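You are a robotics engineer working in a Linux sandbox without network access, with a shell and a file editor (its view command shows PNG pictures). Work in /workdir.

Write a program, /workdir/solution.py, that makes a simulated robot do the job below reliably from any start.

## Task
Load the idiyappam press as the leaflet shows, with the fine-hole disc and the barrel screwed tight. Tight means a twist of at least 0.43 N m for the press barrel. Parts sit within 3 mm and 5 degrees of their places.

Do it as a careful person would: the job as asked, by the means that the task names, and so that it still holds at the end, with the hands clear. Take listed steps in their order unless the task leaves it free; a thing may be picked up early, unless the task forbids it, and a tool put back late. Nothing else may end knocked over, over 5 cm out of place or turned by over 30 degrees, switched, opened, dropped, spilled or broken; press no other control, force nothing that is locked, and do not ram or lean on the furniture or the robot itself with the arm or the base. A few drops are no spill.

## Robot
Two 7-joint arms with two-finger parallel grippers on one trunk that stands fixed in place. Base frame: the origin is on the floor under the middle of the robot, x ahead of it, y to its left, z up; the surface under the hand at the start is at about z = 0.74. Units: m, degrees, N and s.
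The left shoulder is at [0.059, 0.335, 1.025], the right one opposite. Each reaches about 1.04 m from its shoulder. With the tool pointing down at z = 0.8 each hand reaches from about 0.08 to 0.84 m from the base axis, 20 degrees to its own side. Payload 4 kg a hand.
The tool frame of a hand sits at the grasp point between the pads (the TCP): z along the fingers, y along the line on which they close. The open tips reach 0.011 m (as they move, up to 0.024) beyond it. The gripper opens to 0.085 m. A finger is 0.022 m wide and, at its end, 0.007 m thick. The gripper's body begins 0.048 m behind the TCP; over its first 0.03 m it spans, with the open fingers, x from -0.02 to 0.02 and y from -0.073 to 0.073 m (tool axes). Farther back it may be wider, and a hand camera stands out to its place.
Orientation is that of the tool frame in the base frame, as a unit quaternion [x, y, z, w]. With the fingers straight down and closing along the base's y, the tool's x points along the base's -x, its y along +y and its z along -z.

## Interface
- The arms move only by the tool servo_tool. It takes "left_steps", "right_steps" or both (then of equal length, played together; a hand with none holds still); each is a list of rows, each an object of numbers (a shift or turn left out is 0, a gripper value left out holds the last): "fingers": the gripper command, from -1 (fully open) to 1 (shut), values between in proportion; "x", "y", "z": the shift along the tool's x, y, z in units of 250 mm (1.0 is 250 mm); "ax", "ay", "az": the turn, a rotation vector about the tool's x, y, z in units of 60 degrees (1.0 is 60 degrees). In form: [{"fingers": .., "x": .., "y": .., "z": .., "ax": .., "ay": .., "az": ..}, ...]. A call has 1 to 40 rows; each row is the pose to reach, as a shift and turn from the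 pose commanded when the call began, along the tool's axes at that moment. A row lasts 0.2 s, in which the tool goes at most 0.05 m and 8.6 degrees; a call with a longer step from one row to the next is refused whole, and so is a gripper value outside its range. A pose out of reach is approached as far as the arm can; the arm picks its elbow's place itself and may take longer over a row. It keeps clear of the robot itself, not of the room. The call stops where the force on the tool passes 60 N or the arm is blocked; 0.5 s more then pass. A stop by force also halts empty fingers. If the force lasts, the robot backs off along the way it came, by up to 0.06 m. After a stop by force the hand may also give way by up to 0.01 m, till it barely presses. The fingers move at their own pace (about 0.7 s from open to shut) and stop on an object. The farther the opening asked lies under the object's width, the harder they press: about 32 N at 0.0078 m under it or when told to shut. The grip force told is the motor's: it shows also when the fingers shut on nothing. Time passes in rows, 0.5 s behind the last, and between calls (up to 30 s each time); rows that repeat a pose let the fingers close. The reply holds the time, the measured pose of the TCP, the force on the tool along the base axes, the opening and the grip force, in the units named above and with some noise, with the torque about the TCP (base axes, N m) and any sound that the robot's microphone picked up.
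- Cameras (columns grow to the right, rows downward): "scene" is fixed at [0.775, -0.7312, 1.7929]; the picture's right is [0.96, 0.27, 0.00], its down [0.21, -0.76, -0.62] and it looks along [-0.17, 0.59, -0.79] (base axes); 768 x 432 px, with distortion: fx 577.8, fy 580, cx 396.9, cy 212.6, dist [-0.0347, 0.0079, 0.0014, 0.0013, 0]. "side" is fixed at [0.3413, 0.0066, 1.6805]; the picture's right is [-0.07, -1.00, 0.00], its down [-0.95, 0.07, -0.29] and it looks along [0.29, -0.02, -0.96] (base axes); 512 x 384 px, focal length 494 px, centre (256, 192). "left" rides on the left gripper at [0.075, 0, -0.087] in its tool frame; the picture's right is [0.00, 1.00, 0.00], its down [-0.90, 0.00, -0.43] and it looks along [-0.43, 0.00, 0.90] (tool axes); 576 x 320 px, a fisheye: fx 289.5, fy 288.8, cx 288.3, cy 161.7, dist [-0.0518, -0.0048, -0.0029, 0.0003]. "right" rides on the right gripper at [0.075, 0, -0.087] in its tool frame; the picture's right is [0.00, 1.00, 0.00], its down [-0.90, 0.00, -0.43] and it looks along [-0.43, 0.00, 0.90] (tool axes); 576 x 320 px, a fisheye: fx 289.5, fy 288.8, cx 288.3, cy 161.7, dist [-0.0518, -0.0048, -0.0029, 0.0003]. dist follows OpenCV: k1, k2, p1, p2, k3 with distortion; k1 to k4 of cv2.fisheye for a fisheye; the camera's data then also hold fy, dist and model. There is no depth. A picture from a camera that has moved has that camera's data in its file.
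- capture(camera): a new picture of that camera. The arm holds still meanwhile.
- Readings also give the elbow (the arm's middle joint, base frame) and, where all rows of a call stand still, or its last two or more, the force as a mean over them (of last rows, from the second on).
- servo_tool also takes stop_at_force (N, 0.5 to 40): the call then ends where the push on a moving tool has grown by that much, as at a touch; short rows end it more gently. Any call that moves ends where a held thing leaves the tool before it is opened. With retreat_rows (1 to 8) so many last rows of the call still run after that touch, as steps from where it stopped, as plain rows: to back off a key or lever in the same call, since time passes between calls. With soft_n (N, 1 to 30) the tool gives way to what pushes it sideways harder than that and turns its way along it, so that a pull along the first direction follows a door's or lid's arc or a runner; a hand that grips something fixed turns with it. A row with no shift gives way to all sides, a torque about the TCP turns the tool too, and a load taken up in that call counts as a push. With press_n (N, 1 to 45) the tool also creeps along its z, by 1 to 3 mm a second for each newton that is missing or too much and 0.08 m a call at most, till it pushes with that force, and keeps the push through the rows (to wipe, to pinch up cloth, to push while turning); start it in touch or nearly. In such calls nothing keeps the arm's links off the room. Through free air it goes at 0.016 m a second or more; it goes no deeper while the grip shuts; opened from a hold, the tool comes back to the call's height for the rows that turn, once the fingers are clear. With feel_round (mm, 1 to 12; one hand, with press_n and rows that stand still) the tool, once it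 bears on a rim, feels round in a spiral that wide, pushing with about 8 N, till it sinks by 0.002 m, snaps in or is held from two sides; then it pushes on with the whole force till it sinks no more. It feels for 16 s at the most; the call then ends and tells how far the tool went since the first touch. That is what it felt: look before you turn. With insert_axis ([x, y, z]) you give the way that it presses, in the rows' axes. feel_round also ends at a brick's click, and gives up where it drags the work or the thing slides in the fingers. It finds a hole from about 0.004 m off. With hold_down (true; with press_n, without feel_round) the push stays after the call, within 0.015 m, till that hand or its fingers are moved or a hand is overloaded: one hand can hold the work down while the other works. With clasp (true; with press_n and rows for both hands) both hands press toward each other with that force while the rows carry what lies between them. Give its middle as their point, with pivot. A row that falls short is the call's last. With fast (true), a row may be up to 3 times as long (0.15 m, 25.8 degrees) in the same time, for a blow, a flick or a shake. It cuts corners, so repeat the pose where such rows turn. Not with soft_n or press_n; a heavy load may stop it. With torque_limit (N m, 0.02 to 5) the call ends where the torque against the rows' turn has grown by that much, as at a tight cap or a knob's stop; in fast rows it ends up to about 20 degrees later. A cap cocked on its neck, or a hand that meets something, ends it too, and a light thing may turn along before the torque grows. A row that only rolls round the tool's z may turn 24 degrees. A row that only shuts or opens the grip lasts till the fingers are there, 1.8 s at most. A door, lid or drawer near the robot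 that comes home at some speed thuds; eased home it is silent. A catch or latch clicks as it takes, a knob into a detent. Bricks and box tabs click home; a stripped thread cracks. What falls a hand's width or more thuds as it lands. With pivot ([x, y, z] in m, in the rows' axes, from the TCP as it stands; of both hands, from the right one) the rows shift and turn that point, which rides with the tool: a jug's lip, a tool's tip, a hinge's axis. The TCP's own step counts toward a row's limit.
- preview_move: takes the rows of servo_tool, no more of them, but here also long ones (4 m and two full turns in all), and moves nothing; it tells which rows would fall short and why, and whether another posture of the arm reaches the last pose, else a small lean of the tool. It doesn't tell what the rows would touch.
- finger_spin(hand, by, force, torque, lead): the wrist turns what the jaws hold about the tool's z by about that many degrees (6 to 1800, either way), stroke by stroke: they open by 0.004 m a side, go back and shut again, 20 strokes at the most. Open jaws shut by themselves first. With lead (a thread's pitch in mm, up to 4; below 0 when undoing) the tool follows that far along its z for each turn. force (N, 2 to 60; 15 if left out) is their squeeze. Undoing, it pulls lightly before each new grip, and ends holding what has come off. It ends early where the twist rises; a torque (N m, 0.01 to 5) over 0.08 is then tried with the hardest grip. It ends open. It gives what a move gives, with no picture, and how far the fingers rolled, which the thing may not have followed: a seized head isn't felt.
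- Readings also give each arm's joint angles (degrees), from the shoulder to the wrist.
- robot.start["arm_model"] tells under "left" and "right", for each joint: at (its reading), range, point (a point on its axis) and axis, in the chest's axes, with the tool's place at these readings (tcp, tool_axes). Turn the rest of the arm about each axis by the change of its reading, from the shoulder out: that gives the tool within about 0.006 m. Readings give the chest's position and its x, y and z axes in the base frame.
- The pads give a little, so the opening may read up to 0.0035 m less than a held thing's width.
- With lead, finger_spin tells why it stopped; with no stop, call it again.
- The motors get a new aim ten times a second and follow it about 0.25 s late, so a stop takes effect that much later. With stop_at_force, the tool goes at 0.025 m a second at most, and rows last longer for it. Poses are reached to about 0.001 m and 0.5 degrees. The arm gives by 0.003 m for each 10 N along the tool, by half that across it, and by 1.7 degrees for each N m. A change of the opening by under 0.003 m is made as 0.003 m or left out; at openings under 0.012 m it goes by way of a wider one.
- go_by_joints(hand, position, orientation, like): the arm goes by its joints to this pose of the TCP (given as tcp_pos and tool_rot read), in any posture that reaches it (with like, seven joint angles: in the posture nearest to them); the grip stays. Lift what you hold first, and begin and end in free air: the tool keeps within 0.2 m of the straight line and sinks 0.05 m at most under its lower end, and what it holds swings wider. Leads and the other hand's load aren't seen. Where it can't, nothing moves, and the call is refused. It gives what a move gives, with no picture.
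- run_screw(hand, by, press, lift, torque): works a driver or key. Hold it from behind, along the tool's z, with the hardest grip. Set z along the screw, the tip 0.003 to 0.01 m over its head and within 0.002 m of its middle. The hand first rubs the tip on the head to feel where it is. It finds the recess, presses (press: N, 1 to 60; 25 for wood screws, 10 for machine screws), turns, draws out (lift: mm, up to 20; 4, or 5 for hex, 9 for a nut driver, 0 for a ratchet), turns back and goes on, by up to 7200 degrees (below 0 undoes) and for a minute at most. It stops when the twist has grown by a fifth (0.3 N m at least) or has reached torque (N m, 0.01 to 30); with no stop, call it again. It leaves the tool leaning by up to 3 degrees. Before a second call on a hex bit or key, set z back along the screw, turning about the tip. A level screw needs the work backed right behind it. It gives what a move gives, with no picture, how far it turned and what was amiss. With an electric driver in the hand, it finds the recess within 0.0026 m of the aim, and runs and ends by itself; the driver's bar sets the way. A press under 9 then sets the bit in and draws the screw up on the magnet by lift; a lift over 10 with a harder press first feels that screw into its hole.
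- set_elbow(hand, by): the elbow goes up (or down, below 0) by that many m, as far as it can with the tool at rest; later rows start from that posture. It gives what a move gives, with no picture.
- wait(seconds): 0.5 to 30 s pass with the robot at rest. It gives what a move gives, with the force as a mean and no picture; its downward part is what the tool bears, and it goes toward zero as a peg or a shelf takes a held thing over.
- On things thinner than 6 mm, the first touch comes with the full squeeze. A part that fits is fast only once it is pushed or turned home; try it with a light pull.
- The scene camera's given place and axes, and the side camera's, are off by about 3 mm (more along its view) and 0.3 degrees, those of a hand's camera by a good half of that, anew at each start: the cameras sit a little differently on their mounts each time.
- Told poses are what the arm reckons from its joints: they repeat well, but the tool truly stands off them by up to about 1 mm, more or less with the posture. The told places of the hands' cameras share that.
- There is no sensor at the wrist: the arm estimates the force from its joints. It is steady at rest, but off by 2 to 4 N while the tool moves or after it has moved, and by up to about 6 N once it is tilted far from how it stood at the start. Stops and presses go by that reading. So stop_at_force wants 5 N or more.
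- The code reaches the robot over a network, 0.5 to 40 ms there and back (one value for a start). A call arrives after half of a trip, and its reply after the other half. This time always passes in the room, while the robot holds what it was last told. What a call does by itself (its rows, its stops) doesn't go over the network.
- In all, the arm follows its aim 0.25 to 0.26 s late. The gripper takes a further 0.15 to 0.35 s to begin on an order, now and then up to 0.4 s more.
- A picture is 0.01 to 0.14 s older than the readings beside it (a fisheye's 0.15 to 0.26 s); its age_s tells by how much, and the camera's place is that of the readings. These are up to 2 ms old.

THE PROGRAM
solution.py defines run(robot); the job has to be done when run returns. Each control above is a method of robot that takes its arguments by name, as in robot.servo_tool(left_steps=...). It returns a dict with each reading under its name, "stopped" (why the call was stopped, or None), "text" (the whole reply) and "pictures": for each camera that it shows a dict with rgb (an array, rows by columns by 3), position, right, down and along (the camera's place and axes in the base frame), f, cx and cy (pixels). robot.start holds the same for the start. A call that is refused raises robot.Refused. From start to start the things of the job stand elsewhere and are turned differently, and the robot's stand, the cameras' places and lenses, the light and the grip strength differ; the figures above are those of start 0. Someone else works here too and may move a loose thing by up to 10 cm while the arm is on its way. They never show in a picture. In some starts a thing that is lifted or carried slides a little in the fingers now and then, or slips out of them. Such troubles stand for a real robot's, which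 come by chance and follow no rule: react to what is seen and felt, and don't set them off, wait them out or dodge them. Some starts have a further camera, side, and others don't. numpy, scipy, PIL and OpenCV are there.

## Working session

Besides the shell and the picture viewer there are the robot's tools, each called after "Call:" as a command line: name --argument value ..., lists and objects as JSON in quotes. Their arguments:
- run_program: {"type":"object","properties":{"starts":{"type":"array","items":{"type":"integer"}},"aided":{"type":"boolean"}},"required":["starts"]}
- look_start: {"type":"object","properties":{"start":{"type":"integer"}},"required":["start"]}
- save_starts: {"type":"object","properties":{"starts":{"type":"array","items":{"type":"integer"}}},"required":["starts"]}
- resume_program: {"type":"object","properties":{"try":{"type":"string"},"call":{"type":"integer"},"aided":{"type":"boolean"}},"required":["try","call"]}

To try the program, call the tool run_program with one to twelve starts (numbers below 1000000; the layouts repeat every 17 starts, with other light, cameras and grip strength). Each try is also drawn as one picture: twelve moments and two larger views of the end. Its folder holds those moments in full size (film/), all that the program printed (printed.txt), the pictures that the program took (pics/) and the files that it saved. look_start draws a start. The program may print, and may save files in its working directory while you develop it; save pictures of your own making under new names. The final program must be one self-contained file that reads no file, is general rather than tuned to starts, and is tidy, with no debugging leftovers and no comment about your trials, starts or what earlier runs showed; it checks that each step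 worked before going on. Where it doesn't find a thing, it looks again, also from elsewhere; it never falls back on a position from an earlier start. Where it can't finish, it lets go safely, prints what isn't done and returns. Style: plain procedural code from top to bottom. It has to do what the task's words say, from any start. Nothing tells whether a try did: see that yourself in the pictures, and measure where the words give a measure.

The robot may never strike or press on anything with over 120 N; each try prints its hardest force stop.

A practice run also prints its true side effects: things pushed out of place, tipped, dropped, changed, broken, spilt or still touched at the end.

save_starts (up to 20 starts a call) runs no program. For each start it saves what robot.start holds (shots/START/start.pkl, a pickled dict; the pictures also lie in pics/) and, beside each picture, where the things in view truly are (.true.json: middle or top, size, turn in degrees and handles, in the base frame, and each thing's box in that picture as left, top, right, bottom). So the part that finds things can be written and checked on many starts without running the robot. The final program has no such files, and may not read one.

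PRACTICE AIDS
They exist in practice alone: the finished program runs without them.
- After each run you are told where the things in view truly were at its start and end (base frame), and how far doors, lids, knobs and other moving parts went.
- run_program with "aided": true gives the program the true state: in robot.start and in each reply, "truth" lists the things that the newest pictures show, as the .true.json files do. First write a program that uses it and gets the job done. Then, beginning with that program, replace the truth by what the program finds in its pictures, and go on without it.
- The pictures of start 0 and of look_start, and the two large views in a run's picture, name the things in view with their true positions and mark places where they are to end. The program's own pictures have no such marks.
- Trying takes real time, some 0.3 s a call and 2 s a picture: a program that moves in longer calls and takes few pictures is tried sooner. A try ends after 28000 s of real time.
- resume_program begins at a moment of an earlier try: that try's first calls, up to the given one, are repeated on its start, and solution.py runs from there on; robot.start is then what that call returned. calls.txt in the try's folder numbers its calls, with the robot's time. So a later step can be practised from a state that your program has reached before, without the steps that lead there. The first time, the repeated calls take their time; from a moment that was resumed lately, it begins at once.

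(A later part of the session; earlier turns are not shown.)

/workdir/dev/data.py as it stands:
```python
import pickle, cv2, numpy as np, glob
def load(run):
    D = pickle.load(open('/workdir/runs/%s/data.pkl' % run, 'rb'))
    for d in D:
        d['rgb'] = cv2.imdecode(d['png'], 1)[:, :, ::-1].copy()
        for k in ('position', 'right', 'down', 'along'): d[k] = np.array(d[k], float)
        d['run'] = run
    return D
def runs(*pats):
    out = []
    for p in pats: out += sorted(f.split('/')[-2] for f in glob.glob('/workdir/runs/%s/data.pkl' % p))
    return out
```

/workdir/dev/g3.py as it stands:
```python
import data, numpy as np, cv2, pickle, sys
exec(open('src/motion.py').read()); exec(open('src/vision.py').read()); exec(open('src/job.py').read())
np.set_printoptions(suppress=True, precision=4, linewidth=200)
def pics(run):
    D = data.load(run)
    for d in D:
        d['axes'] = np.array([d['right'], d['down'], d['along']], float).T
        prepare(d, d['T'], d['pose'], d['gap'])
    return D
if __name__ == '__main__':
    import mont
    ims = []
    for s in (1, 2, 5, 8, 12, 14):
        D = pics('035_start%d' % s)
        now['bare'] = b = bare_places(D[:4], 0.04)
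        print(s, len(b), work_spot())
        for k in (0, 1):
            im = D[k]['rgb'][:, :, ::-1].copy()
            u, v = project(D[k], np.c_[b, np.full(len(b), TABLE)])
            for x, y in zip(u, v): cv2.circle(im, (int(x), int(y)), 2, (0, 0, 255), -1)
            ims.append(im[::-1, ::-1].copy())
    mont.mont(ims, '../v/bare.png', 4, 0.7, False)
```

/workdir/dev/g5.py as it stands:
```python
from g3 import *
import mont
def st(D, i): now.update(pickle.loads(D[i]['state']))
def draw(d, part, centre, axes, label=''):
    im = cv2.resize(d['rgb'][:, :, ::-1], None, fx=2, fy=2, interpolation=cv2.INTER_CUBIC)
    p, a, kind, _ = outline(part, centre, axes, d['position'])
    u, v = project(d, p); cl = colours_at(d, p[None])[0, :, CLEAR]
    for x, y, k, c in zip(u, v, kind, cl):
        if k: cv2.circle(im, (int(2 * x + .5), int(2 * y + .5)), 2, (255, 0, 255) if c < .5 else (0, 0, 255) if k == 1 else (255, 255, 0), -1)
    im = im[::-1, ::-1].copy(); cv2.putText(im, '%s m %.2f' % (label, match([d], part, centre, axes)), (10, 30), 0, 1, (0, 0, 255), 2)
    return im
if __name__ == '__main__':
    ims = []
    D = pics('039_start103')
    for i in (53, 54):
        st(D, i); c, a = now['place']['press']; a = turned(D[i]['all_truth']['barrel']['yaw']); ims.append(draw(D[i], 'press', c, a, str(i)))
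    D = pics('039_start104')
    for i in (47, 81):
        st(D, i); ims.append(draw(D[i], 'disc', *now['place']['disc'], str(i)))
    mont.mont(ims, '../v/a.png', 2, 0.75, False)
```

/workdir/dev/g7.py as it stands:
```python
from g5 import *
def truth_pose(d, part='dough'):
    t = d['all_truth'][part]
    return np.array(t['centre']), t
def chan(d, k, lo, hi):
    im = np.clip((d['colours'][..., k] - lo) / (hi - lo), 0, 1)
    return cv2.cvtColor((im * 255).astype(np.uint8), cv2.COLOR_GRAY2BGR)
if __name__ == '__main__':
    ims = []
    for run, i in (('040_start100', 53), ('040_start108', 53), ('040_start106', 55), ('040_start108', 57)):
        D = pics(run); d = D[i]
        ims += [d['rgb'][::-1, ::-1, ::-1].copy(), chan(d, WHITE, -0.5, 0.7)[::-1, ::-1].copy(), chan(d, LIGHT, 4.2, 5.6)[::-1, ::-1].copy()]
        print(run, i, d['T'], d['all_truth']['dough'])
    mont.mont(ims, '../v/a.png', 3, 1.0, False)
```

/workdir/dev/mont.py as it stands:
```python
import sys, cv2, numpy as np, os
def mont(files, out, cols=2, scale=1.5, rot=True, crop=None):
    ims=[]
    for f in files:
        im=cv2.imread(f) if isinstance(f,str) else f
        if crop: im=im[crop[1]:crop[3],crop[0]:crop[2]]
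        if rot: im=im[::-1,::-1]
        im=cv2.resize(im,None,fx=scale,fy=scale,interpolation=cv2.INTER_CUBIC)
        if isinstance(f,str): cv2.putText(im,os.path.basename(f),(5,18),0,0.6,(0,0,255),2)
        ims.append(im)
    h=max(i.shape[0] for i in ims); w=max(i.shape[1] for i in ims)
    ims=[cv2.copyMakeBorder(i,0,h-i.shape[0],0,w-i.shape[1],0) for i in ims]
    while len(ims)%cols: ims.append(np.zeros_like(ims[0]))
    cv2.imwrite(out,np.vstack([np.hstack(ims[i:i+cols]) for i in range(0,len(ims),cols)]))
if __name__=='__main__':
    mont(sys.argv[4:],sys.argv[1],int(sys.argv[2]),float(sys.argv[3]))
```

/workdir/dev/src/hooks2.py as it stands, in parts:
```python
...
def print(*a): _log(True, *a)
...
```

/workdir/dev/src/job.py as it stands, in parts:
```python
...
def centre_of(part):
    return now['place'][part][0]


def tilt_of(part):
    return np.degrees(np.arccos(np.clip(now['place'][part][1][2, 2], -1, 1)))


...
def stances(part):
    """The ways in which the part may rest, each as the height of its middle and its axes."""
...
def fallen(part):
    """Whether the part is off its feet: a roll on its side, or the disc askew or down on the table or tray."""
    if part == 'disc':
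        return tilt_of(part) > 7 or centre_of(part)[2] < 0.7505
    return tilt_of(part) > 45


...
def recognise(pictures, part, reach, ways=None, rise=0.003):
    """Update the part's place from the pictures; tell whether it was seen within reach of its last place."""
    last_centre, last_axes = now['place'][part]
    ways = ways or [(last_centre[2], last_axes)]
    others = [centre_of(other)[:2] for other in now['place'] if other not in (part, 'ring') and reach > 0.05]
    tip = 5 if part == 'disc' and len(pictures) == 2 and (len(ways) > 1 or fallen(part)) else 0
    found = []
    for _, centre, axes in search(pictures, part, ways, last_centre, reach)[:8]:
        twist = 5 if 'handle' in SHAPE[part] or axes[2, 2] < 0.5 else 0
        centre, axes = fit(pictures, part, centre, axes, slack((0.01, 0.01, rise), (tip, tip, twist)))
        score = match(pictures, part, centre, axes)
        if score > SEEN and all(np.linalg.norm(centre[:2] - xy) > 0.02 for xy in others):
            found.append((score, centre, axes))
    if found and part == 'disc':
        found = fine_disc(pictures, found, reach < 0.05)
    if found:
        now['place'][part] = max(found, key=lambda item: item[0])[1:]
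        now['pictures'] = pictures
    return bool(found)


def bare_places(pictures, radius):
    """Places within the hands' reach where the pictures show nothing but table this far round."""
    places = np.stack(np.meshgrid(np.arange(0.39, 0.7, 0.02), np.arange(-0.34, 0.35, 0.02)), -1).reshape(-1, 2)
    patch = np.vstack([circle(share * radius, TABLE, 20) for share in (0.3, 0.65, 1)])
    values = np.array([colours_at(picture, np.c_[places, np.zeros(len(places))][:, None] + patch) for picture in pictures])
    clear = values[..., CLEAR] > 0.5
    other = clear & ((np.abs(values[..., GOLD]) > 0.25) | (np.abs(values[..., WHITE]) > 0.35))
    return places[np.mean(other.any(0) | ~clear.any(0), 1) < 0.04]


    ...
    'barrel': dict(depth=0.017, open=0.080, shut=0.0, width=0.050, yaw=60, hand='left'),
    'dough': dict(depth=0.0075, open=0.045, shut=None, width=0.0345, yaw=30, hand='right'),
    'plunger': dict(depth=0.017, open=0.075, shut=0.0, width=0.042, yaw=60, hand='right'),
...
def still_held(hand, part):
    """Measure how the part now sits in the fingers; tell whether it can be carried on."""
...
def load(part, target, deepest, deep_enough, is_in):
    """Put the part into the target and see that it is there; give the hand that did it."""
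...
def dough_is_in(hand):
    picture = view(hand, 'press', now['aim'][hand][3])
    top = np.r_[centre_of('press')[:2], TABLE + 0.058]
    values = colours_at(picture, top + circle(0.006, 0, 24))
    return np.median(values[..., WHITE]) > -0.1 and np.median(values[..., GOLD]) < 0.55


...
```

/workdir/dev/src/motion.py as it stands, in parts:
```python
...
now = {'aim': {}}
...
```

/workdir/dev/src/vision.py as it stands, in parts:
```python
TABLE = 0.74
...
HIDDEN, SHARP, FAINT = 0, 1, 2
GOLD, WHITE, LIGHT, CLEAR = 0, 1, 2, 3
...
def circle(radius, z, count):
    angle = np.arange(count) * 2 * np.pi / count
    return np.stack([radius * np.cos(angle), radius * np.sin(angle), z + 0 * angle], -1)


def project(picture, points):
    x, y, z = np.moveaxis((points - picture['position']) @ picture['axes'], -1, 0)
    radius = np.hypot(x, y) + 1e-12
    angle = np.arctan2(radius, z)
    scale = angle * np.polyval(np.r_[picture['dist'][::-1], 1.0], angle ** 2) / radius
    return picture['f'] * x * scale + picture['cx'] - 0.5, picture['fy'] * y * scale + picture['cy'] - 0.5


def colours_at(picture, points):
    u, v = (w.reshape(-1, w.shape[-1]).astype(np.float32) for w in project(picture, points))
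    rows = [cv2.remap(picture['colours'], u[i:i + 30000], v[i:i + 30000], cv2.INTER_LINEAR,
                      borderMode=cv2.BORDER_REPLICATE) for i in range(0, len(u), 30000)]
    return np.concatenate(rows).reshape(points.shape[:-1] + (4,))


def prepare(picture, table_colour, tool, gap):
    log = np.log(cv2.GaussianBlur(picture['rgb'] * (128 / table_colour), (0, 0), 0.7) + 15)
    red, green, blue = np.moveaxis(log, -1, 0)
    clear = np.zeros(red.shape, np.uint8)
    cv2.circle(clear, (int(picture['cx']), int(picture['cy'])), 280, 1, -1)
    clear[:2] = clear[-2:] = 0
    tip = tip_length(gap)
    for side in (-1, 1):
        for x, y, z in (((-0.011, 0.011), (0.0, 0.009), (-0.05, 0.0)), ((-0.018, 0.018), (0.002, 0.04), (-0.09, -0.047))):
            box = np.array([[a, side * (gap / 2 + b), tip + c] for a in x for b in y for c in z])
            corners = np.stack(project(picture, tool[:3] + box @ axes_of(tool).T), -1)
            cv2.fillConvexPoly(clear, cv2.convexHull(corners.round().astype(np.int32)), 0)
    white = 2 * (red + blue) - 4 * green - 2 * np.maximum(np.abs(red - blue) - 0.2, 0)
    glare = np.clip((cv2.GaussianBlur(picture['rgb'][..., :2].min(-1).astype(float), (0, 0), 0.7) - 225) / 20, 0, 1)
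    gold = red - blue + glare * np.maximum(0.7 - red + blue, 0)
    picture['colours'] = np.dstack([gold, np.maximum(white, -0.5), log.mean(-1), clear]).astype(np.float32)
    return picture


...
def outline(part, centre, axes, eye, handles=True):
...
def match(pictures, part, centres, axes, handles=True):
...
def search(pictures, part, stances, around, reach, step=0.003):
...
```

```bash
cd /workdir/dev && python - <<'EOF'
from g5 import *
D = data.load('040_start109')
last=None
for i,d in enumerate(D):
    t=d['all_truth'].get('plunger')
    if t and (t['centre'],t['tilt'])!=last:
        last=(t['centre'],t['tilt']); print(i,d['clock'],d['tag'],last)
EOF
grep -n "PIC 5[2-6]" ../runs/040_start109/full.txt; awk '/PIC 52 /,/PIC 55 /' ../runs/040_start109/full.txt | cut -c1-250 | tail -32; grep -n "go_by" ../runs/040_start109/calls.txt | cut -c1-250
```

```text
0 3.5 survey<experiment ([0.656, -0.244, 0.795], 0)
70 507.0 still_held<still_held<stand_up<pick ([0.611, -0.237, 0.765], 90)
248:PIC 52 call 195 pick<experiment
291:PIC 53 call 237 still_held<still_held<take_hold<pick
296:PIC 54 call 241 still_held<still_held<stand_up<pick
303:PIC 55 call 247 hunt<pick<experiment
305:PIC 56 call 250 hunt<pick<experiment
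   260.4 R fingers<set_dough_gap<slide_on_dough<close_on [ 0.5345 -0.158   0.8141] [-106.7    0.     0. ] err [ 0.5 -0.1  0.6] [-0.1  0.1  0.1] gap 0.0352 0.0 F [0.6, 0.6, 0.4] Mz -0.15 E [ 0.27 -0.05  1.26] [ 54  56  64  94 -54  66  97]   
   261.9 R fingers<set_dough_gap<slide_on_dough<close_on [ 0.5345 -0.158   0.8141] [-106.7    0.     0. ] err [ 0.5 -0.1  0.6] [-0.1  0.1  0.1] gap 0.0461 0.1 F [0.6, 0.6, 0.4] Mz -0.17 E [ 0.27 -0.05  1.26] [ 54  56  64  94 -54  66  97]   
   263.2 R fingers<set_dough_gap<slide_on_dough<close_on [ 0.5345 -0.158   0.8141] [-106.7    0.     0. ] err [ 0.5 -0.1  0.6] [-0.1  0.1  0.1] gap 0.0339 0.1 F [0.6, 0.6, 0.4] Mz -0.17 E [ 0.27 -0.05  1.26] [ 54  56  64  94 -54  66  97]   
   264.7 R fingers<set_dough_gap<slide_on_dough<close_on [ 0.5345 -0.158   0.8141] [-106.7    0.     0. ] err [ 0.5 -0.1  0.6] [-0.1  0.1  0.1] gap 0.0472 0.0 F [0.6, 0.6, 0.5] Mz -0.17 E [ 0.27 -0.05  1.26] [ 54  56  64  94 -54  66  97]   
   266.2 R fingers<set_dough_gap<slide_on_dough<close_on [ 0.5345 -0.158   0.8141] [-106.7    0.     0. ] err [ 0.5 -0.1  0.6] [-0.1  0.1  0.1] gap 0.0352 0.1 F [0.6, 0.6, 0.4] Mz -0.17 E [ 0.27 -0.05  1.26] [ 54  56  64  94 -54  66  97]   
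   267.7 R fingers<set_dough_gap<slide_on_dough<close_on [ 0.5345 -0.158   0.8141] [-106.7    0.     0. ] err [ 0.5 -0.1  0.6] [-0.1  0.1  0.1] gap 0.0472 0.1 F [0.6, 0.6, 0.4] Mz -0.17 E [ 0.27 -0.05  1.26] [ 54  56  64  94 -54  66  97]   
   269.2 R fingers<set_dough_gap<slide_on_dough<close_on [ 0.5345 -0.158   0.8141] [-106.7    0.     0. ] err [ 0.5 -0.1  0.6] [-0.1  0.1  0.1] gap 0.0339 0.1 F [0.6, 0.6, 0.4] Mz -0.17 E [ 0.27 -0.05  1.26] [ 54  56  64  94 -54  66  97]   
   270.7 R fingers<set_dough_gap<slide_on_dough<close_on [ 0.5345 -0.158   0.8141] [-106.7    0.     0. ] err [ 0.5 -0.1  0.6] [-0.1  0.1  0.1] gap 0.044 0.0 F [0.6, 0.6, 0.4] Mz -0.18 E [ 0.27 -0.05  1.26] [ 54  56  64  94 -54  66  97]   
   272.2 R fingers<set_dough_gap<slide_on_dough<close_on [ 0.5345 -0.158   0.8141] [-106.7    0.     0. ] err [ 0.5 -0.1  0.6] [-0.1  0.1  0.1] gap 0.0352 0.0 F [0.6, 0.6, 0.4] Mz -0.17 E [ 0.27 -0.05  1.26] [ 54  56  64  94 -54  66  97]   
   273.3 R fingers<set_dough_gap<slide_on_dough<close_on [ 0.5345 -0.158   0.8141] [-106.7    0.     0. ] err [ 0.5 -0.1  0.6] [-0.1  0.1  0.1] gap 0.0352 0.1 F [0.6, 0.6, 0.5] Mz -0.16 E [ 0.27 -0.05  1.26] [ 54  56  64  94 -54  66  97]   
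   274.6 R slide_on_dough<close_on<pick<experiment [ 0.5345 -0.158   0.8094] [-106.7    0.     0. ] err [ 0.6 -0.2  0.4] [-0.1  0.   0.2] gap 0.0352 0.0 F [0.9, 0.9, 1.1] Mz -0.25 E [ 0.27 -0.05  1.25] [ 54  56  63  94 -55  65  97]   
   275.9 R slide_on_dough<close_on<pick<experiment [ 0.5345 -0.158   0.8046] [-106.7    0.     0. ] err [0.5 0.  0.1] [-0.1  0.   0.2] gap 0.0352 0.0 F [1.2, 0.2, 1.0] Mz -0.37 E [ 0.27 -0.05  1.25] [ 54  56  63  94 -55  65  97]   
   277.2 R slide_on_dough<close_on<pick<experiment [ 0.5345 -0.158   0.7998] [-106.7    0.     0. ] err [0.5 0.2 0.3] [-0.1  0.   0.2] gap 0.0352 0.2 F [0.9, -0.8, 1.7] Mz -0.24 E [ 0.28 -0.05  1.25] [ 54  57  62  94 -55  64  97]   
   278.5 R slide_on_dough<close_on<pick<experiment [ 0.5345 -0.158   0.795 ] [-106.7    0.     0. ] err [0.2 0.2 0.4] [-0.1  0.   0.2] gap 0.0352 0.0 F [1.0, -0.9, 1.9] Mz -0.25 E [ 0.28 -0.05  1.25] [ 54  57  62  95 -56  64  97]   
   279.8 R slide_on_dough<close_on<pick<experiment [ 0.5345 -0.158   0.7902] [-106.7    0.     0. ] err [0.3 0.2 0.7] [-0.1  0.   0.2] gap 0.0352 0.7 F [0.3, -1.4, 2.1] Mz -0.3 E [ 0.28 -0.05  1.25] [ 54  58  61  95 -56  63  98]   
   281.1 R slide_on_dough<close_on<pick<experiment [ 0.5345 -0.158   0.7854] [-106.7    0.     0. ] err [0.8 0.1 2.4] [-0.1  0.3  0.2] gap 0.036 1.8 F [1.4, -1.0, 4.3] Mz -0.27 E [ 0.28 -0.05  1.25] [ 54  58  61  95 -56  63  98]   
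   282.4 R slide_on_dough<close_on<pick<experiment [ 0.5345 -0.158   0.7806] [-106.7    0.     0. ] err [ 0.1 -0.2  0.9] [-0.1  0.   0.2] gap 0.0355 1.2 F [0.9, -0.6, 2.7] Mz -0.14 E [ 0.28 -0.05  1.24] [ 53  58  60  95 -57  62  98]   
   283.7 R slide_on_dough<close_on<pick<experiment [ 0.5345 -0.158   0.7758] [-106.7    0.     0. ] err [-0.1  0.1  0.9] [-0.1  0.   0.2] gap 0.0355 1.0 F [1.2, -0.4, 2.4] Mz -0.18 E [ 0.28 -0.05  1.24] [ 53  58  60  95 -57  62  98]   
   285.0 R slide_on_dough<close_on<pick<experiment [ 0.5345 -0.158   0.771 ] [-106.7    0.     0. ] err [ 0.2 -0.3  3. ] [-0.1 -0.1  0.1] gap 0.0355 1.9 F [0.5, 0.1, 6.1] Mz -0.24 E [ 0.29 -0.04  1.23] [ 53  59  61  95 -58  62  99]   
PIC 53 call 237 still_held<still_held<take_hold<pick
HELD 53 dough True [ 0.5328 -0.1655  0.7632] err [-0.2 -0.5  0.2] foot err [ -7.7 -25.4] yaw err 0.0 tilt 88.0/94 m 0.96 off [-7.4  0.3 10.8]
 285.0 call 237 stand_up right dough from pick<experiment
   287.6 R stand_up<pick<experiment [ 0.5345 -0.158   0.9   ] [-106.7    0.     0. ] err [ 0.2 -0.2  0.4] [-0.1  0.1  0.1] gap 0.0355 1.0 F [1.2, 0.4, -0.2] Mz -0.24 E [ 0.25 -0.07  1.3 ] [ 56  49  69  89 -47  75  92]   
   299.4 R stand_up<pick<experiment [ 0.41 -0.22  0.83] [-100.    13.    73.9] err [ 0.3  0.2 -0.6] [0.2 0.2 0.2] gap 0.0352 0.0 F [1.1, 0.8, 1.9] Mz -0.56 E [ 0.39 -0.51  1.22] [-27  62   6 122 109 -79   6]   
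PIC 54 call 241 still_held<still_held<stand_up<pick
LOST 54 dough gap 0.0352 {'centre': [0.458, -0.238, 0.759], 'tilt': 94}
   301.2 R fingers<stand_up<pick<experiment [ 0.41 -0.22  0.83] [-100.    13.    73.9] err [ 0.3  0.2 -0.6] [0.2 0.2 0.2] gap 0.0552 0.0 F [1.1, 0.8, 1.9] Mz -0.55 E [ 0.39 -0.51  1.22] [-27  62   6 122 109 -79   6]   
   304.0 R stand_up<pick<experiment [ 0.397  -0.2939  0.842 ] [-100.    13.    73.9] err [-0.1 -0.4  0.2] [0.2 0.3 0.2] gap 0.0552 0.1 F [1.7, 1.4, 1.3] Mz -0.68 E [ 0.36 -0.54  1.23] [-34  60  11 117 119 -85   2]   
   305.3 R stand_up<pick<experiment [ 0.397  -0.2939  0.95  ] [-100.    13.    73.9] err [-0.8 -0.2  0.1] [0.1 0.2 0. ] gap 0.0552 0.0 F [1.7, 0.5, 0.4] Mz -0.71 E [ 0.3  -0.49  1.33] [-33  44  13 119 122 -92 -10]   
 313.8 call 245 hunt right dough from pick<experiment
   315.1 R travel<hunt<pick<experiment [ 0.45 -0.25  0.97] [-10.   0.   0.] err [ 0.2 -0.1  0. ] [ 0.1 -0.5  0. ] gap 0.0552 0.0 F [1.0, 0.1, 1.3] Mz -0.1 E [ 0.21 -0.41  1.41] [-25  25 -51 100  21  66 138]   
PIC 55 call 247 hunt<pick<experiment
1:1 1.4 s go_by_joints
2:2 2.5 s go_by_joints
239:239 297.5 s go_by_joints
245:245 313.8 s go_by_joints
308:308 410.9 s go_by_joints
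314:314 426.9 s go_by_joints
369:369 505.1 s go_by_joints
375:375 521.8 s go_by_joints
```

```bash
cd /workdir/dev && cp src/job.py src/job_040.py && cp src/vision.py src/vision_040.py && python - <<'EOF'
import re
v = open('src/vision.py').read()
v = v.replace("np.dstack([gold, np.maximum(white, -0.5), log.mean(-1), clear])", "np.dstack([gold, np.maximum(1.6 * white, -0.7), log.mean(-1), clear])")
open('src/vision.py', 'w').write(v)
j = open('src/job.py').read()
j = j.replace("(np.abs(values[..., WHITE]) > 0.35))", "(np.abs(values[..., WHITE]) > 0.55))")
j = j.replace("""    tip = 5 if part == 'disc' and len(pictures) == 2 and (len(ways) > 1 or fallen(part)) else 0
""", """    tip = 5 if part in ('disc', 'dough') and len(pictures) == 2 and (len(ways) > 1 or fallen(part)) else 0
    rise = 0.0005 if part == 'dough' else rise
""")
j = j.replace("np.median(values[..., WHITE]) > -0.1 and", "np.median(values[..., WHITE]) > -0.16 and")
j = j.replace("width=0.0345, yaw=30", "width=0.0344, yaw=30")
open('src/job.py', 'w').write(j)
EOF
cat > g9.py <<'EOF'
from g5 import *
import glob, os, time
def err(d, part='dough'):
    t = d['all_truth'][part]; c, a = now['place'][part]
    return '%s tilt %.0f/%s' % (np.round((c - t['centre']) * 1000, 1), tilt_of(part), t['tilt'])
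class R:
    def capture(self, camera): pass
for run in sys.argv[1:]:
    D = pics(run); print('==', run); out = []
    for i, d in enumerate(D):
        st(D, i); tag = d['tag']
        if tag.startswith('still_held') and now['holder'][1] == 'dough':
            look = lambda hand: d; measured = lambda hand: d['pose']; reading = lambda hand, name: d['gap']
            import g3
            g3.look, g3.measured, g3.reading = look, measured, reading
            ok = still_held(d['hand'], 'dough')
            out.append('H%d %s %.2f %s' % (i, ok, match([d], 'dough', *now['place']['dough']), err(d) if now['held'] else 'LOST %s' % d['all_truth']['dough']['tilt']))
        elif tag.startswith('hunt') and D[i - 1]['tag'].startswith('hunt') and i > 38 and 'dough' in now['place'] and now['holder'][1] == 'dough':
            t0 = time.time(); ok = recognise([D[i - 1], d], 'dough', 0.25, stances('dough'))
            out.append('hunt%d %s %.2f %s %.1fs' % (i, ok, match([D[i - 1], d], 'dough', *now['place']['dough']), err(d), time.time() - t0))
        elif tag.startswith('view<dough_is_in'):
            top = np.r_[centre_of('press')[:2], TABLE + 0.058]; v = colours_at(d, top + circle(0.006, 0, 24))
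            out.append('in%d %s' % (i, np.median(v, 0)))
    print('\n'.join(out[:34]))
EOF
python g9.py 040_start100 040_start106 040_start108 040_start110 039_start101 039_start102
```

```text
== 040_start100
H48 True 0.89 [-0.8  0.2 -1.5] tilt 0/0
H49 True 0.89 [ 0.1  0.4 -2.5] tilt 2/0
H50 True 0.85 [-0.6  0.3 -1. ] tilt 3/2
H51 True 0.73 [ 0.4  0.6 -0.6] tilt 1/1
H52 True 0.74 [ 0.  -0.1 -1.5] tilt 1/0
H53 True 0.63 [ 0.7  0.9 -0.4] tilt 0/1
hunt55 True 0.99 [-1.   0.6  1.6] tilt 101/86 1.6s
hunt56 True 0.97 [-0.9  0.1  1. ] tilt 100/86 1.5s
hunt57 True 0.99 [-1.1  0.2  1.5] tilt 101/86 1.6s
H60 True 0.67 [-1.1 -0.2  0. ] tilt 89/87
H61 True 0.87 [-0.4  1.5  0.8] tilt 12/162
hunt63 True 0.96 [-1.7  0.8  3. ] tilt 2/180 1.2s
H66 True 0.88 [-0.1 -0.4 -2.2] tilt 2/180
H67 True 0.82 [-0.2  0.2 -1. ] tilt 1/180
== 040_start106
H45 True 0.89 [ 1.4  0.  -3. ] tilt 2/0
H46 True 0.87 [ 1.5  0.4 -2.6] tilt 2/0
H47 True 0.87 [ 1.5  0.1 -2.6] tilt 0/1
H48 True 0.83 [ 0.9  0.1 -1.7] tilt 2/1
H49 True 0.82 [ 0.6  0.1 -1.5] tilt 0/0
H50 True 0.82 [ 0.8  0.8 -1.9] tilt 1/0
hunt52 True 0.92 [0.3 0.8 0.7] tilt 78/94 1.7s
hunt53 True 0.92 [0.  0.8 0.5] tilt 77/94 1.7s
hunt54 True 0.95 [-0.1  0.7  1.1] tilt 77/94 1.7s
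hunt55 True 0.93 [-0.1  1.5  1. ] tilt 80/94 1.8s
hunt56 True 0.96 [-0.1  0.2  0.7] tilt 80/94 1.5s
== 040_start108
H46 True 0.85 [ 0.4  0.8 -1.6] tilt 0/0
H47 True 0.85 [-0.   0.1 -1.9] tilt 0/0
H48 True 0.85 [ 0.4 -0.  -1.3] tilt 1/0
H49 True 0.82 [ 0.7  0.4 -0.8] tilt 1/0
H50 True 0.82 [ 0.6  0.3 -1.6] tilt 0/1
H51 True 0.59 [ 0.5  0.1 -1.7] tilt 1/1
hunt53 True 0.92 [-0.2 -0.   1.7] tilt 81/94 1.5s
hunt54 True 0.88 [ 0.5 -1.4  1.4] tilt 98/94 2.0s
hunt55 True 0.94 [ 0.2 -0.7  1.8] tilt 86/94 1.5s
hunt59 True 0.85 [ 0.1 -0.1  1.6] tilt 87/94 1.7s
hunt60 True 0.89 [ 0.5 -1.   1.3] tilt 95/94 1.8s
hunt61 True 0.94 [-0.1 -0.7  1.8] tilt 83/94 2.0s
hunt65 True 0.93 [-0.4  0.4  1.6] tilt 78/94 1.7s
hunt66 True 0.88 [ 0.4 -0.4  1.5] tilt 96/94 1.7s
hunt67 True 0.93 [-0.1 -0.2  1.9] tilt 83/94 1.8s
hunt71 True 0.93 [-0.2  0.1  1.8] tilt 78/94 1.8s
hunt72 True 0.88 [ 0.7 -1.   1.6] tilt 96/94 1.7s
hunt73 True 0.91 [-0.  -1.3  1.7] tilt 95/94 1.7s
hunt77 True 0.92 [0.2 0.1 1.8] tilt 77/94 1.7s
hunt78 True 0.88 [ 0.6 -1.3  1.4] tilt 96/94 1.6s
hunt79 True 0.94 [ 0.1 -0.7  1.6] tilt 82/94 1.5s
hunt83 True 0.91 [-0.1  0.5  1.6] tilt 78/94 1.6s
hunt84 True 0.88 [ 0.8 -1.2  0.8] tilt 96/94 1.6s
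hunt85 True 0.92 [ 0.8 -1.4  1.4] tilt 92/94 1.6s
hunt89 True 0.92 [-0.2  0.4  1.7] tilt 79/94 1.8s
hunt90 True 0.89 [ 0.4 -0.9  1.4] tilt 96/94 1.6s
hunt91 True 0.93 [ 0.  -0.5  1.7] tilt 83/94 1.5s
hunt95 True 0.84 [-0.5  0.6  1.6] tilt 87/94 1.4s
hunt96 True 0.89 [ 0.2 -1.   1.1] tilt 97/94 1.6s
hunt97 True 0.93 [ 0.1 -0.9  1.7] tilt 83/94 1.7s
hunt101 True 0.88 [-0.2  0.2  2.1] tilt 88/94 1.5s
hunt102 True 0.89 [ 0.3 -0.7  1.7] tilt 94/94 1.6s
hunt103 True 0.95 [ 0.1 -0.7  2. ] tilt 91/94 1.6s
== 040_start110
H47 True 0.89 [ 0.7  0.1 -2.5] tilt 1/0
H48 True 0.89 [ 1.   0.1 -2.6] tilt 0/1
H49 True 0.89 [ 1.2 -0.4 -3.2] tilt 2/1
H50 True 0.89 [ 0.   0.4 -1.1] tilt 1/0
hunt52 True 0.98 [ 0.6  0.9 -3.2] tilt 77/71 1.8s
H55 True 0.97 [0.7 0.7 1.6] tilt 89/74
H56 True 0.88 [0.3 0.3 0.7] tilt 14/148
hunt58 True 0.78 [ 0.3  0.8 -8.4] tilt 96/148 1.3s
hunt59 True 0.82 [-1.9 -2.5  1.1] tilt 20/148 2.0s
hunt60 True 1.00 [-0.8  0.   0.3] tilt 29/148 2.0s
hunt63 True 0.75 [ 0.5  0.5 -8.6] tilt 100/148 1.7s
hunt64 True 0.83 [-1.5 -2.   0.8] tilt 21/148 1.5s
hunt65 True 1.00 [-1.   0.4  0.2] tilt 28/148 1.5s
hunt66 True 0.75 [0.9 4.7 0.2] tilt 18/148 1.4s
hunt67 True 0.93 [-1.3 -0.2 -0.1] tilt 25/148 1.3s
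== 039_start101
H59 True 0.83 [-0.8 -0.4 -1.9] tilt 1/0
H60 True 0.85 [ 0.9 -1.3 -2.8] tilt 2/0
H61 True 0.83 [ 0.1 -0.4 -1.3] tilt 0/0
H62 True 0.83 [ 0.7 -1.4 -3.1] tilt 2/0
H63 True 0.81 [ 0.1 -1.  -1.9] tilt 1/0
H64 True 0.81 [-0.7 -0.9 -1.6] tilt 2/1
H65 True 0.85 [-0.1 -0.8 -1.6] tilt 0/1
H66 True 0.85 [-0.1 -0.8 -1. ] tilt 0/1
in67 [0.0834 0.5766 4.0056 1.    ]
== 039_start102
H67 True 0.87 [ 0.8 -0.2 -2.1] tilt 0/0
H68 True 0.85 [ 1.1  0.  -2.5] tilt 0/0
H69 True 0.87 [ 1.4 -0.1 -2.3] tilt 0/0
H70 True 0.87 [ 1.1 -0.1 -2. ] tilt 0/0
H71 True 0.84 [ 1.8 -0.2 -2.6] tilt 0/0
H72 True 0.74 [ 1.   0.5 -2.7] tilt 1/0
H73 True 0.75 [-0.   0.8 -0.6] tilt 3/0
H74 True 0.76 [ 1.5 -0.4 -2.4] tilt 1/0
H75 True 0.81 [ 1.9  0.3 -1.8] tilt 1/0
H76 True 0.82 [ 0.5  0.7 -0.9] tilt 3/0
in77 [0.1046 0.516  3.6332 1.    ]
```

```bash
cd /workdir/dev && cat > g10.py <<'EOF'
from g7 import *
import g3
ims = []
for run, i in (('040_start100', 53), ('040_start108', 51), ('040_start100', 60)):
    D = pics(run); d = D[i]; st(D, i)
    g3.look, g3.measured, g3.reading = (lambda hand: d), (lambda hand: d['pose']), (lambda hand, name: d['gap'])
    still_held(d['hand'], 'dough'); c, a = now['place']['dough']
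    points, across, kind, distance = outline('dough', c, a, d['position'])
    step = across * 0.0025
    inside, outside = colours_at(d, (points - step)[None])[0], colours_at(d, (points + step)[None])[0]
    con = np.clip((inside - outside)[:, WHITE] / 0.4, -0.5, 1)
    for im in (d['rgb'][:, :, ::-1].copy(), chan(d, WHITE, -0.7, 1.0)):
        im = cv2.resize(im, None, fx=4, fy=4, interpolation=cv2.INTER_CUBIC)
        for P, ins in ((points + step, 0), (points - step, 1)):
            u, v = project(d, P)
            for x, y, k, cc, cl in zip(u, v, kind, con, outside[:, CLEAR]):
                if k == SHARP: cv2.circle(im, (int(4 * x + 1.5), int(4 * y + 1.5)), 3, (255, 0, 255) if cl < .5 else (0, 255 * max(cc, 0), 255 * (1 - max(cc, 0))), -1)
        ims.append(im[560:1200, 830:1480][::-1, ::-1].copy())
mont.mont(ims[0::2] + ims[1::2], '../v/a.png', 3, 0.8, False)
EOF
python g10.py
```

```text
Traceback (most recent call last):
  File "/workdir/dev/g10.py", line 17, in <module>
    if k == SHARP: cv2.circle(im, (int(4 * x + 1.5), int(4 * y + 1.5)), 3, (255, 0, 255) if cl < .5 else (0, 255 * max(cc, 0), 255 * (1 - max(cc, 0))), -1)
                   ~~~~~~~~~~^^^^^^^^^^^^^^^^^^^^^^^^^^^^^^^^^^^^^^^^^^^^^^^^^^^^^^^^^^^^^^^^^^^^^^^^^^^^^^^^^^^^^^^^^^^^^^^^^^^^^^^^^^^^^^^^^^^^^^^^^^^^^^
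cv2.error: OpenCV(4.12.0) :-1: error: (-5:Bad argument) in function 'circle'
> Overload resolution failed:
>  - Scalar value for argument 'color' is not numeric
>  - Scalar value for argument 'color' is not numeric
```

View /workdir/v/a.png

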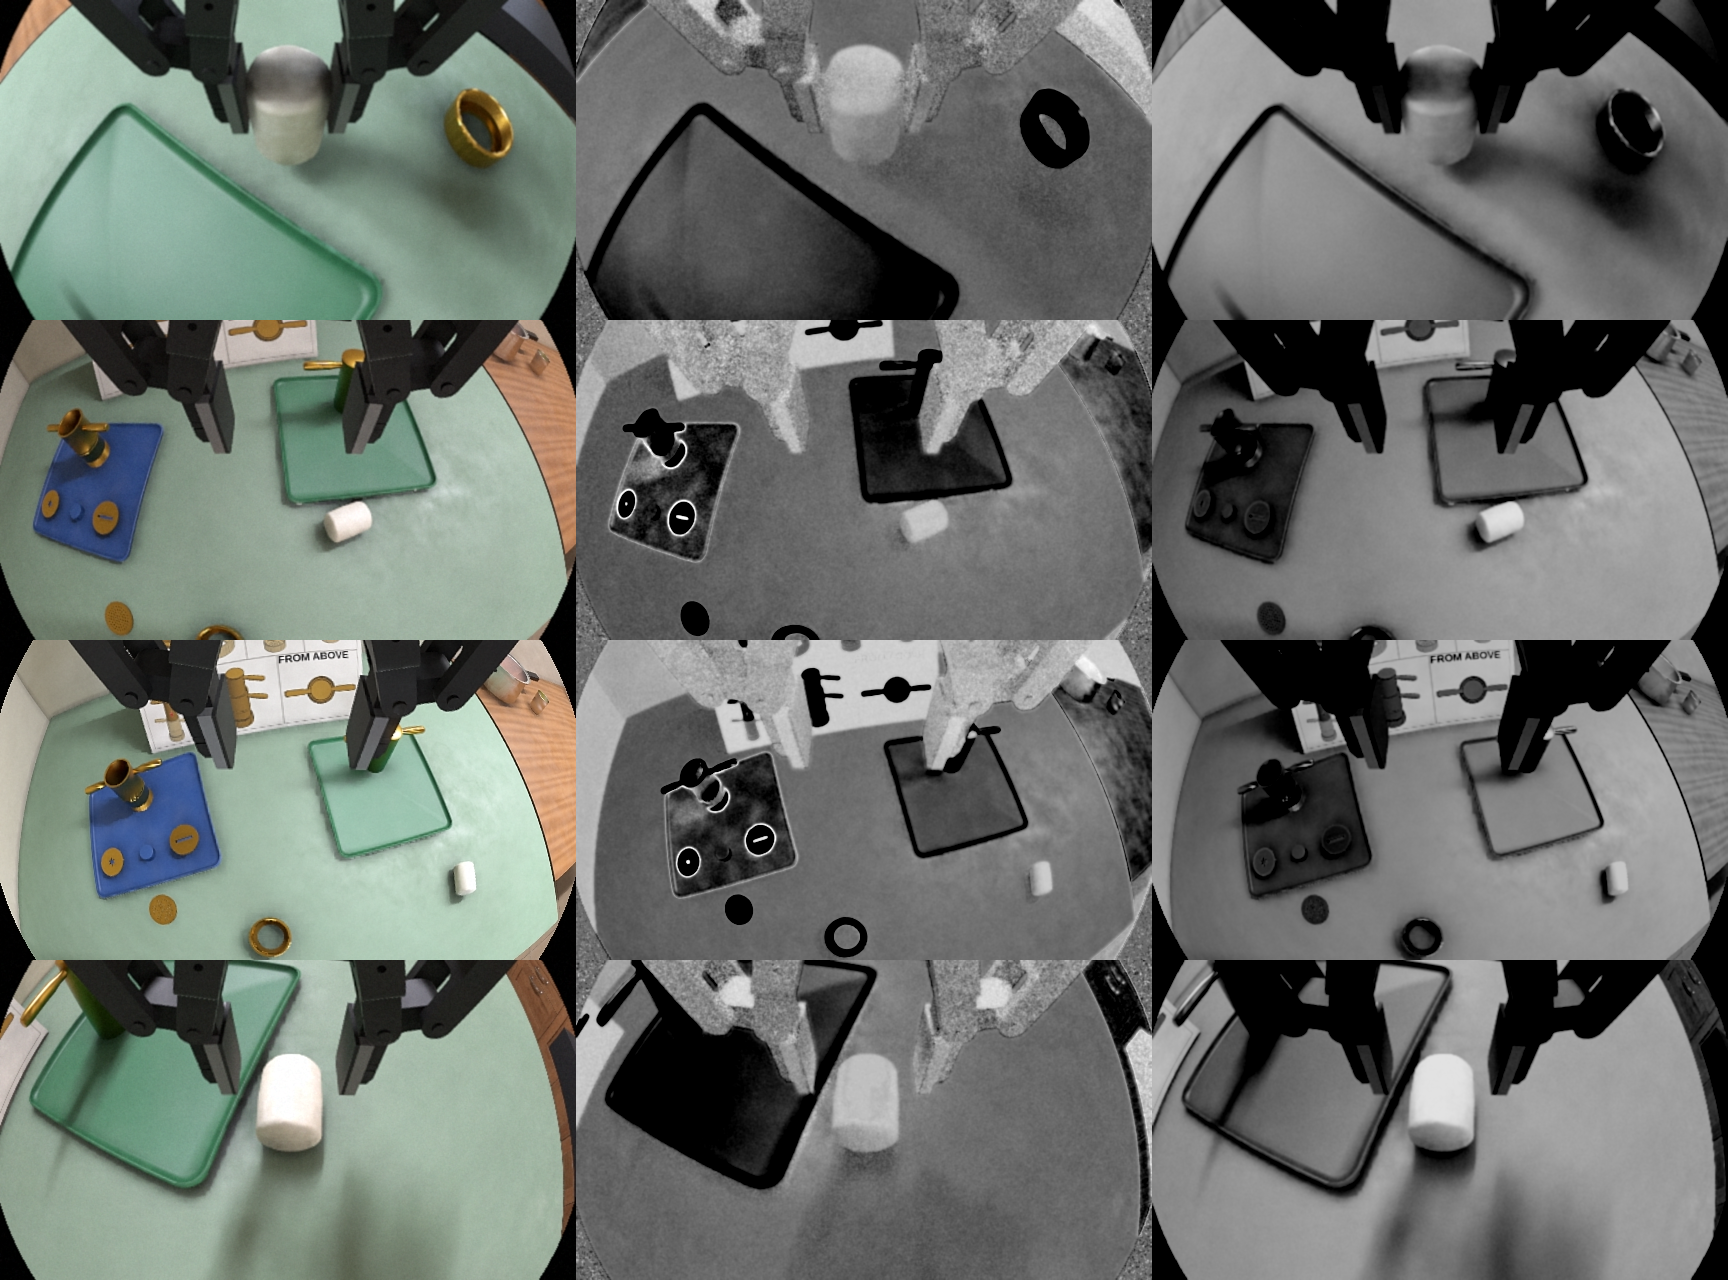

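```bash
cd /workdir/dev && sed -i 's/(0, 255 \* max(cc, 0), 255 \* (1 - max(cc, 0)))/(0, int(255 * max(cc, 0)), int(255 * (1 - max(cc, 0))))/' g10.py && python g10.py
```

```text
(no output)
```

View /workdir/v/a.png

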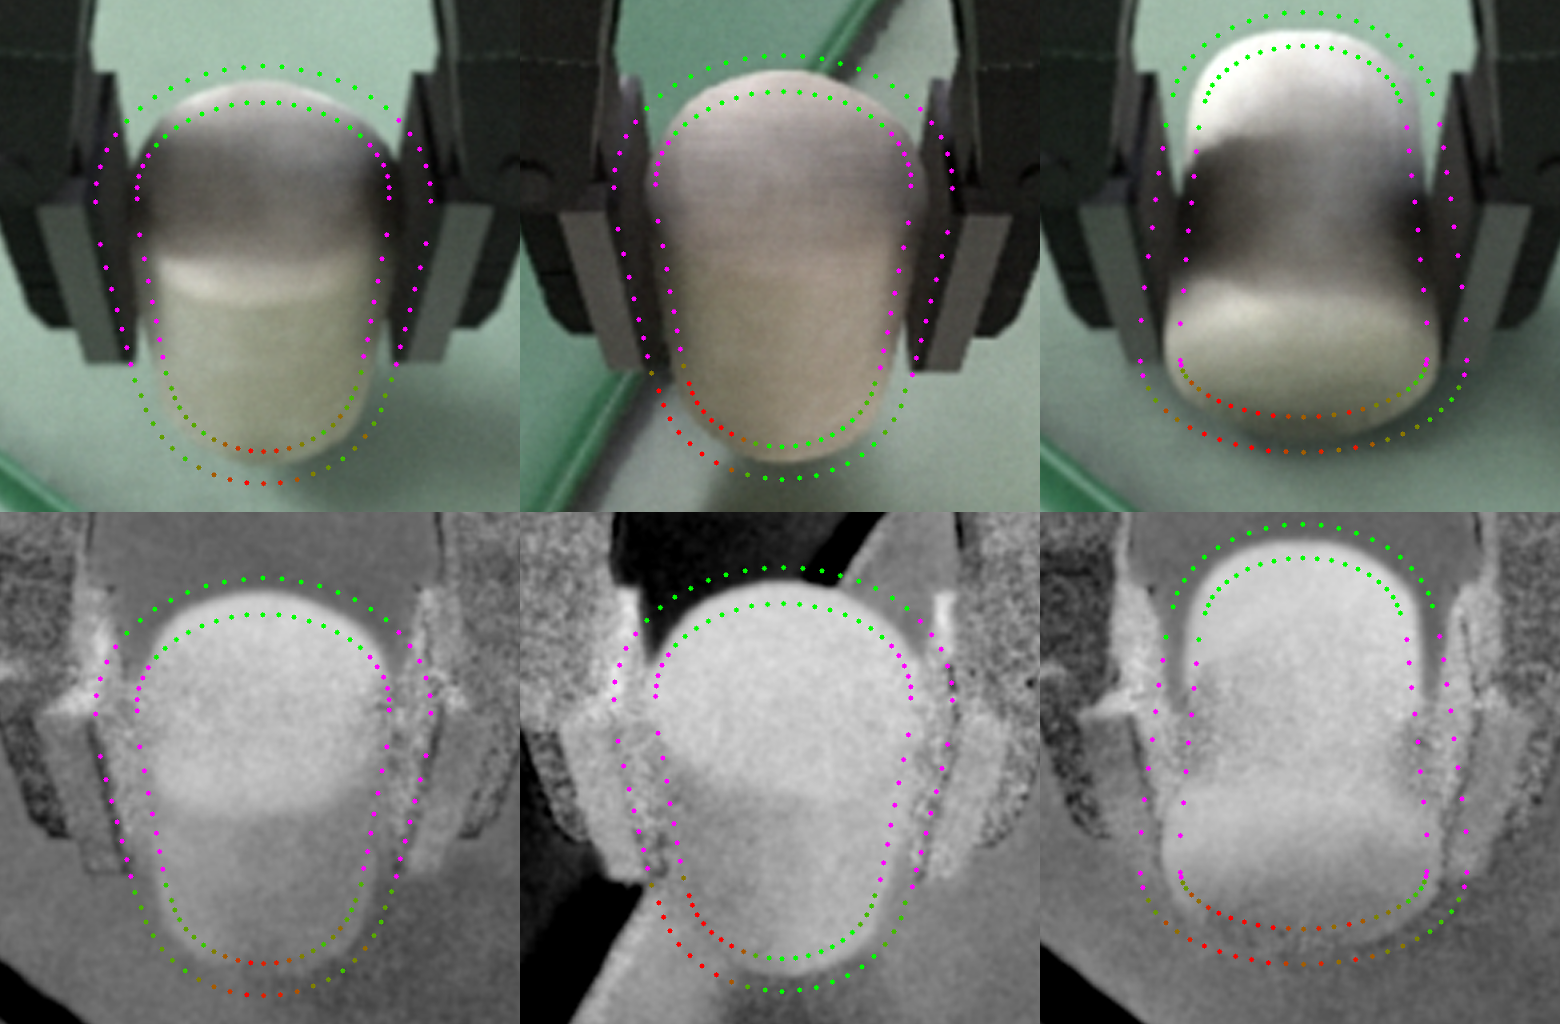

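```bash
cd /workdir/dev && python - <<'EOF'
import glob, re, numpy as np
for f in sorted(glob.glob('../runs/03[59]_*/full.txt') + glob.glob('../runs/040_*/full.txt')):
    L = open(f).read().split('\n'); out = []; last = None
    for l in L:
        m = re.search(r' gap (\S+) (\S+) F', l)
        if m: last = m.groups()
        if re.match(r'(HELD|LOST) \d+ dough', l):
            mm = re.search(r' m (\S+)', l)
            out.append('%s%s' % ('' if l[0] == 'H' else 'L', last[1]))
    print(f[8:20], ' '.join(out[:26]))
EOF
```

```text
035_start1/f 2.3 2.9 1.2 0.9 1.3 0.7 1.1 1.0 0.8 0.4 1.0
035_start12/ 
035_start13/ 2.7 1.6 1.0 1.5 0.9 0.5 1.2 0.7 1.3 1.5
035_start14/ 2.5 1.2 1.0 0.1
035_start16/ 
035_start2/f 2.1 0.9 1.1 0.9 0.3 1.1 0.9 1.6
035_start3/f 1.8 1.3 1.0 0.8 1.1 1.0 0.7 0.8 0.8 1.1 1.3 1.0
035_start4/f 2.2 0.7 1.3 1.8 0.9 0.7 1.0 0.7 0.8 1.3
035_start5/f 
035_start6/f 1.1 1.7 0.8 0.9 1.0 1.3 1.2 1.2 1.3 0.9
035_start8/f 2.2 0.7 1.3 1.2 1.1 1.2 0.5 0.8 0.5 0.9 1.0 1.3
035_start9/f 
039_start100 
039_start101 1.8 1.4 1.0 1.1 0.5 0.9 1.2 1.0
039_start102 1.4 2.2 1.4 1.6 1.6 1.4 0.9 0.9 1.3 2.3
039_start103 1.1 1.2 1.7 1.1 1.6 1.5 1.9 1.0 1.0 1.5
039_start104 
039_start105 2.1 1.6 1.0 0.8 1.5 0.8 1.4 1.1 1.0 1.3 1.9 1.2
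040_start100 1.3 0.8 1.3 0.8 1.4 L1.2 1.4 1.1 1.4 0.6
040_start106 2.1 2.0 1.2 1.3 1.3 1.4
040_start107 1.8 1.3 1.7 1.3 1.4 0.4 1.9 1.1
040_start108 2.5 1.1 1.6 1.6 1.3 L1.7
040_start109 1.3 1.5 1.0 1.7 1.9 L0.0 1.3 L0.1 1.0 L0.0 0.8 0.5 1.3 0.9 0.8
040_start110 1.4 1.3 1.7 1.1 1.5 1.0
```

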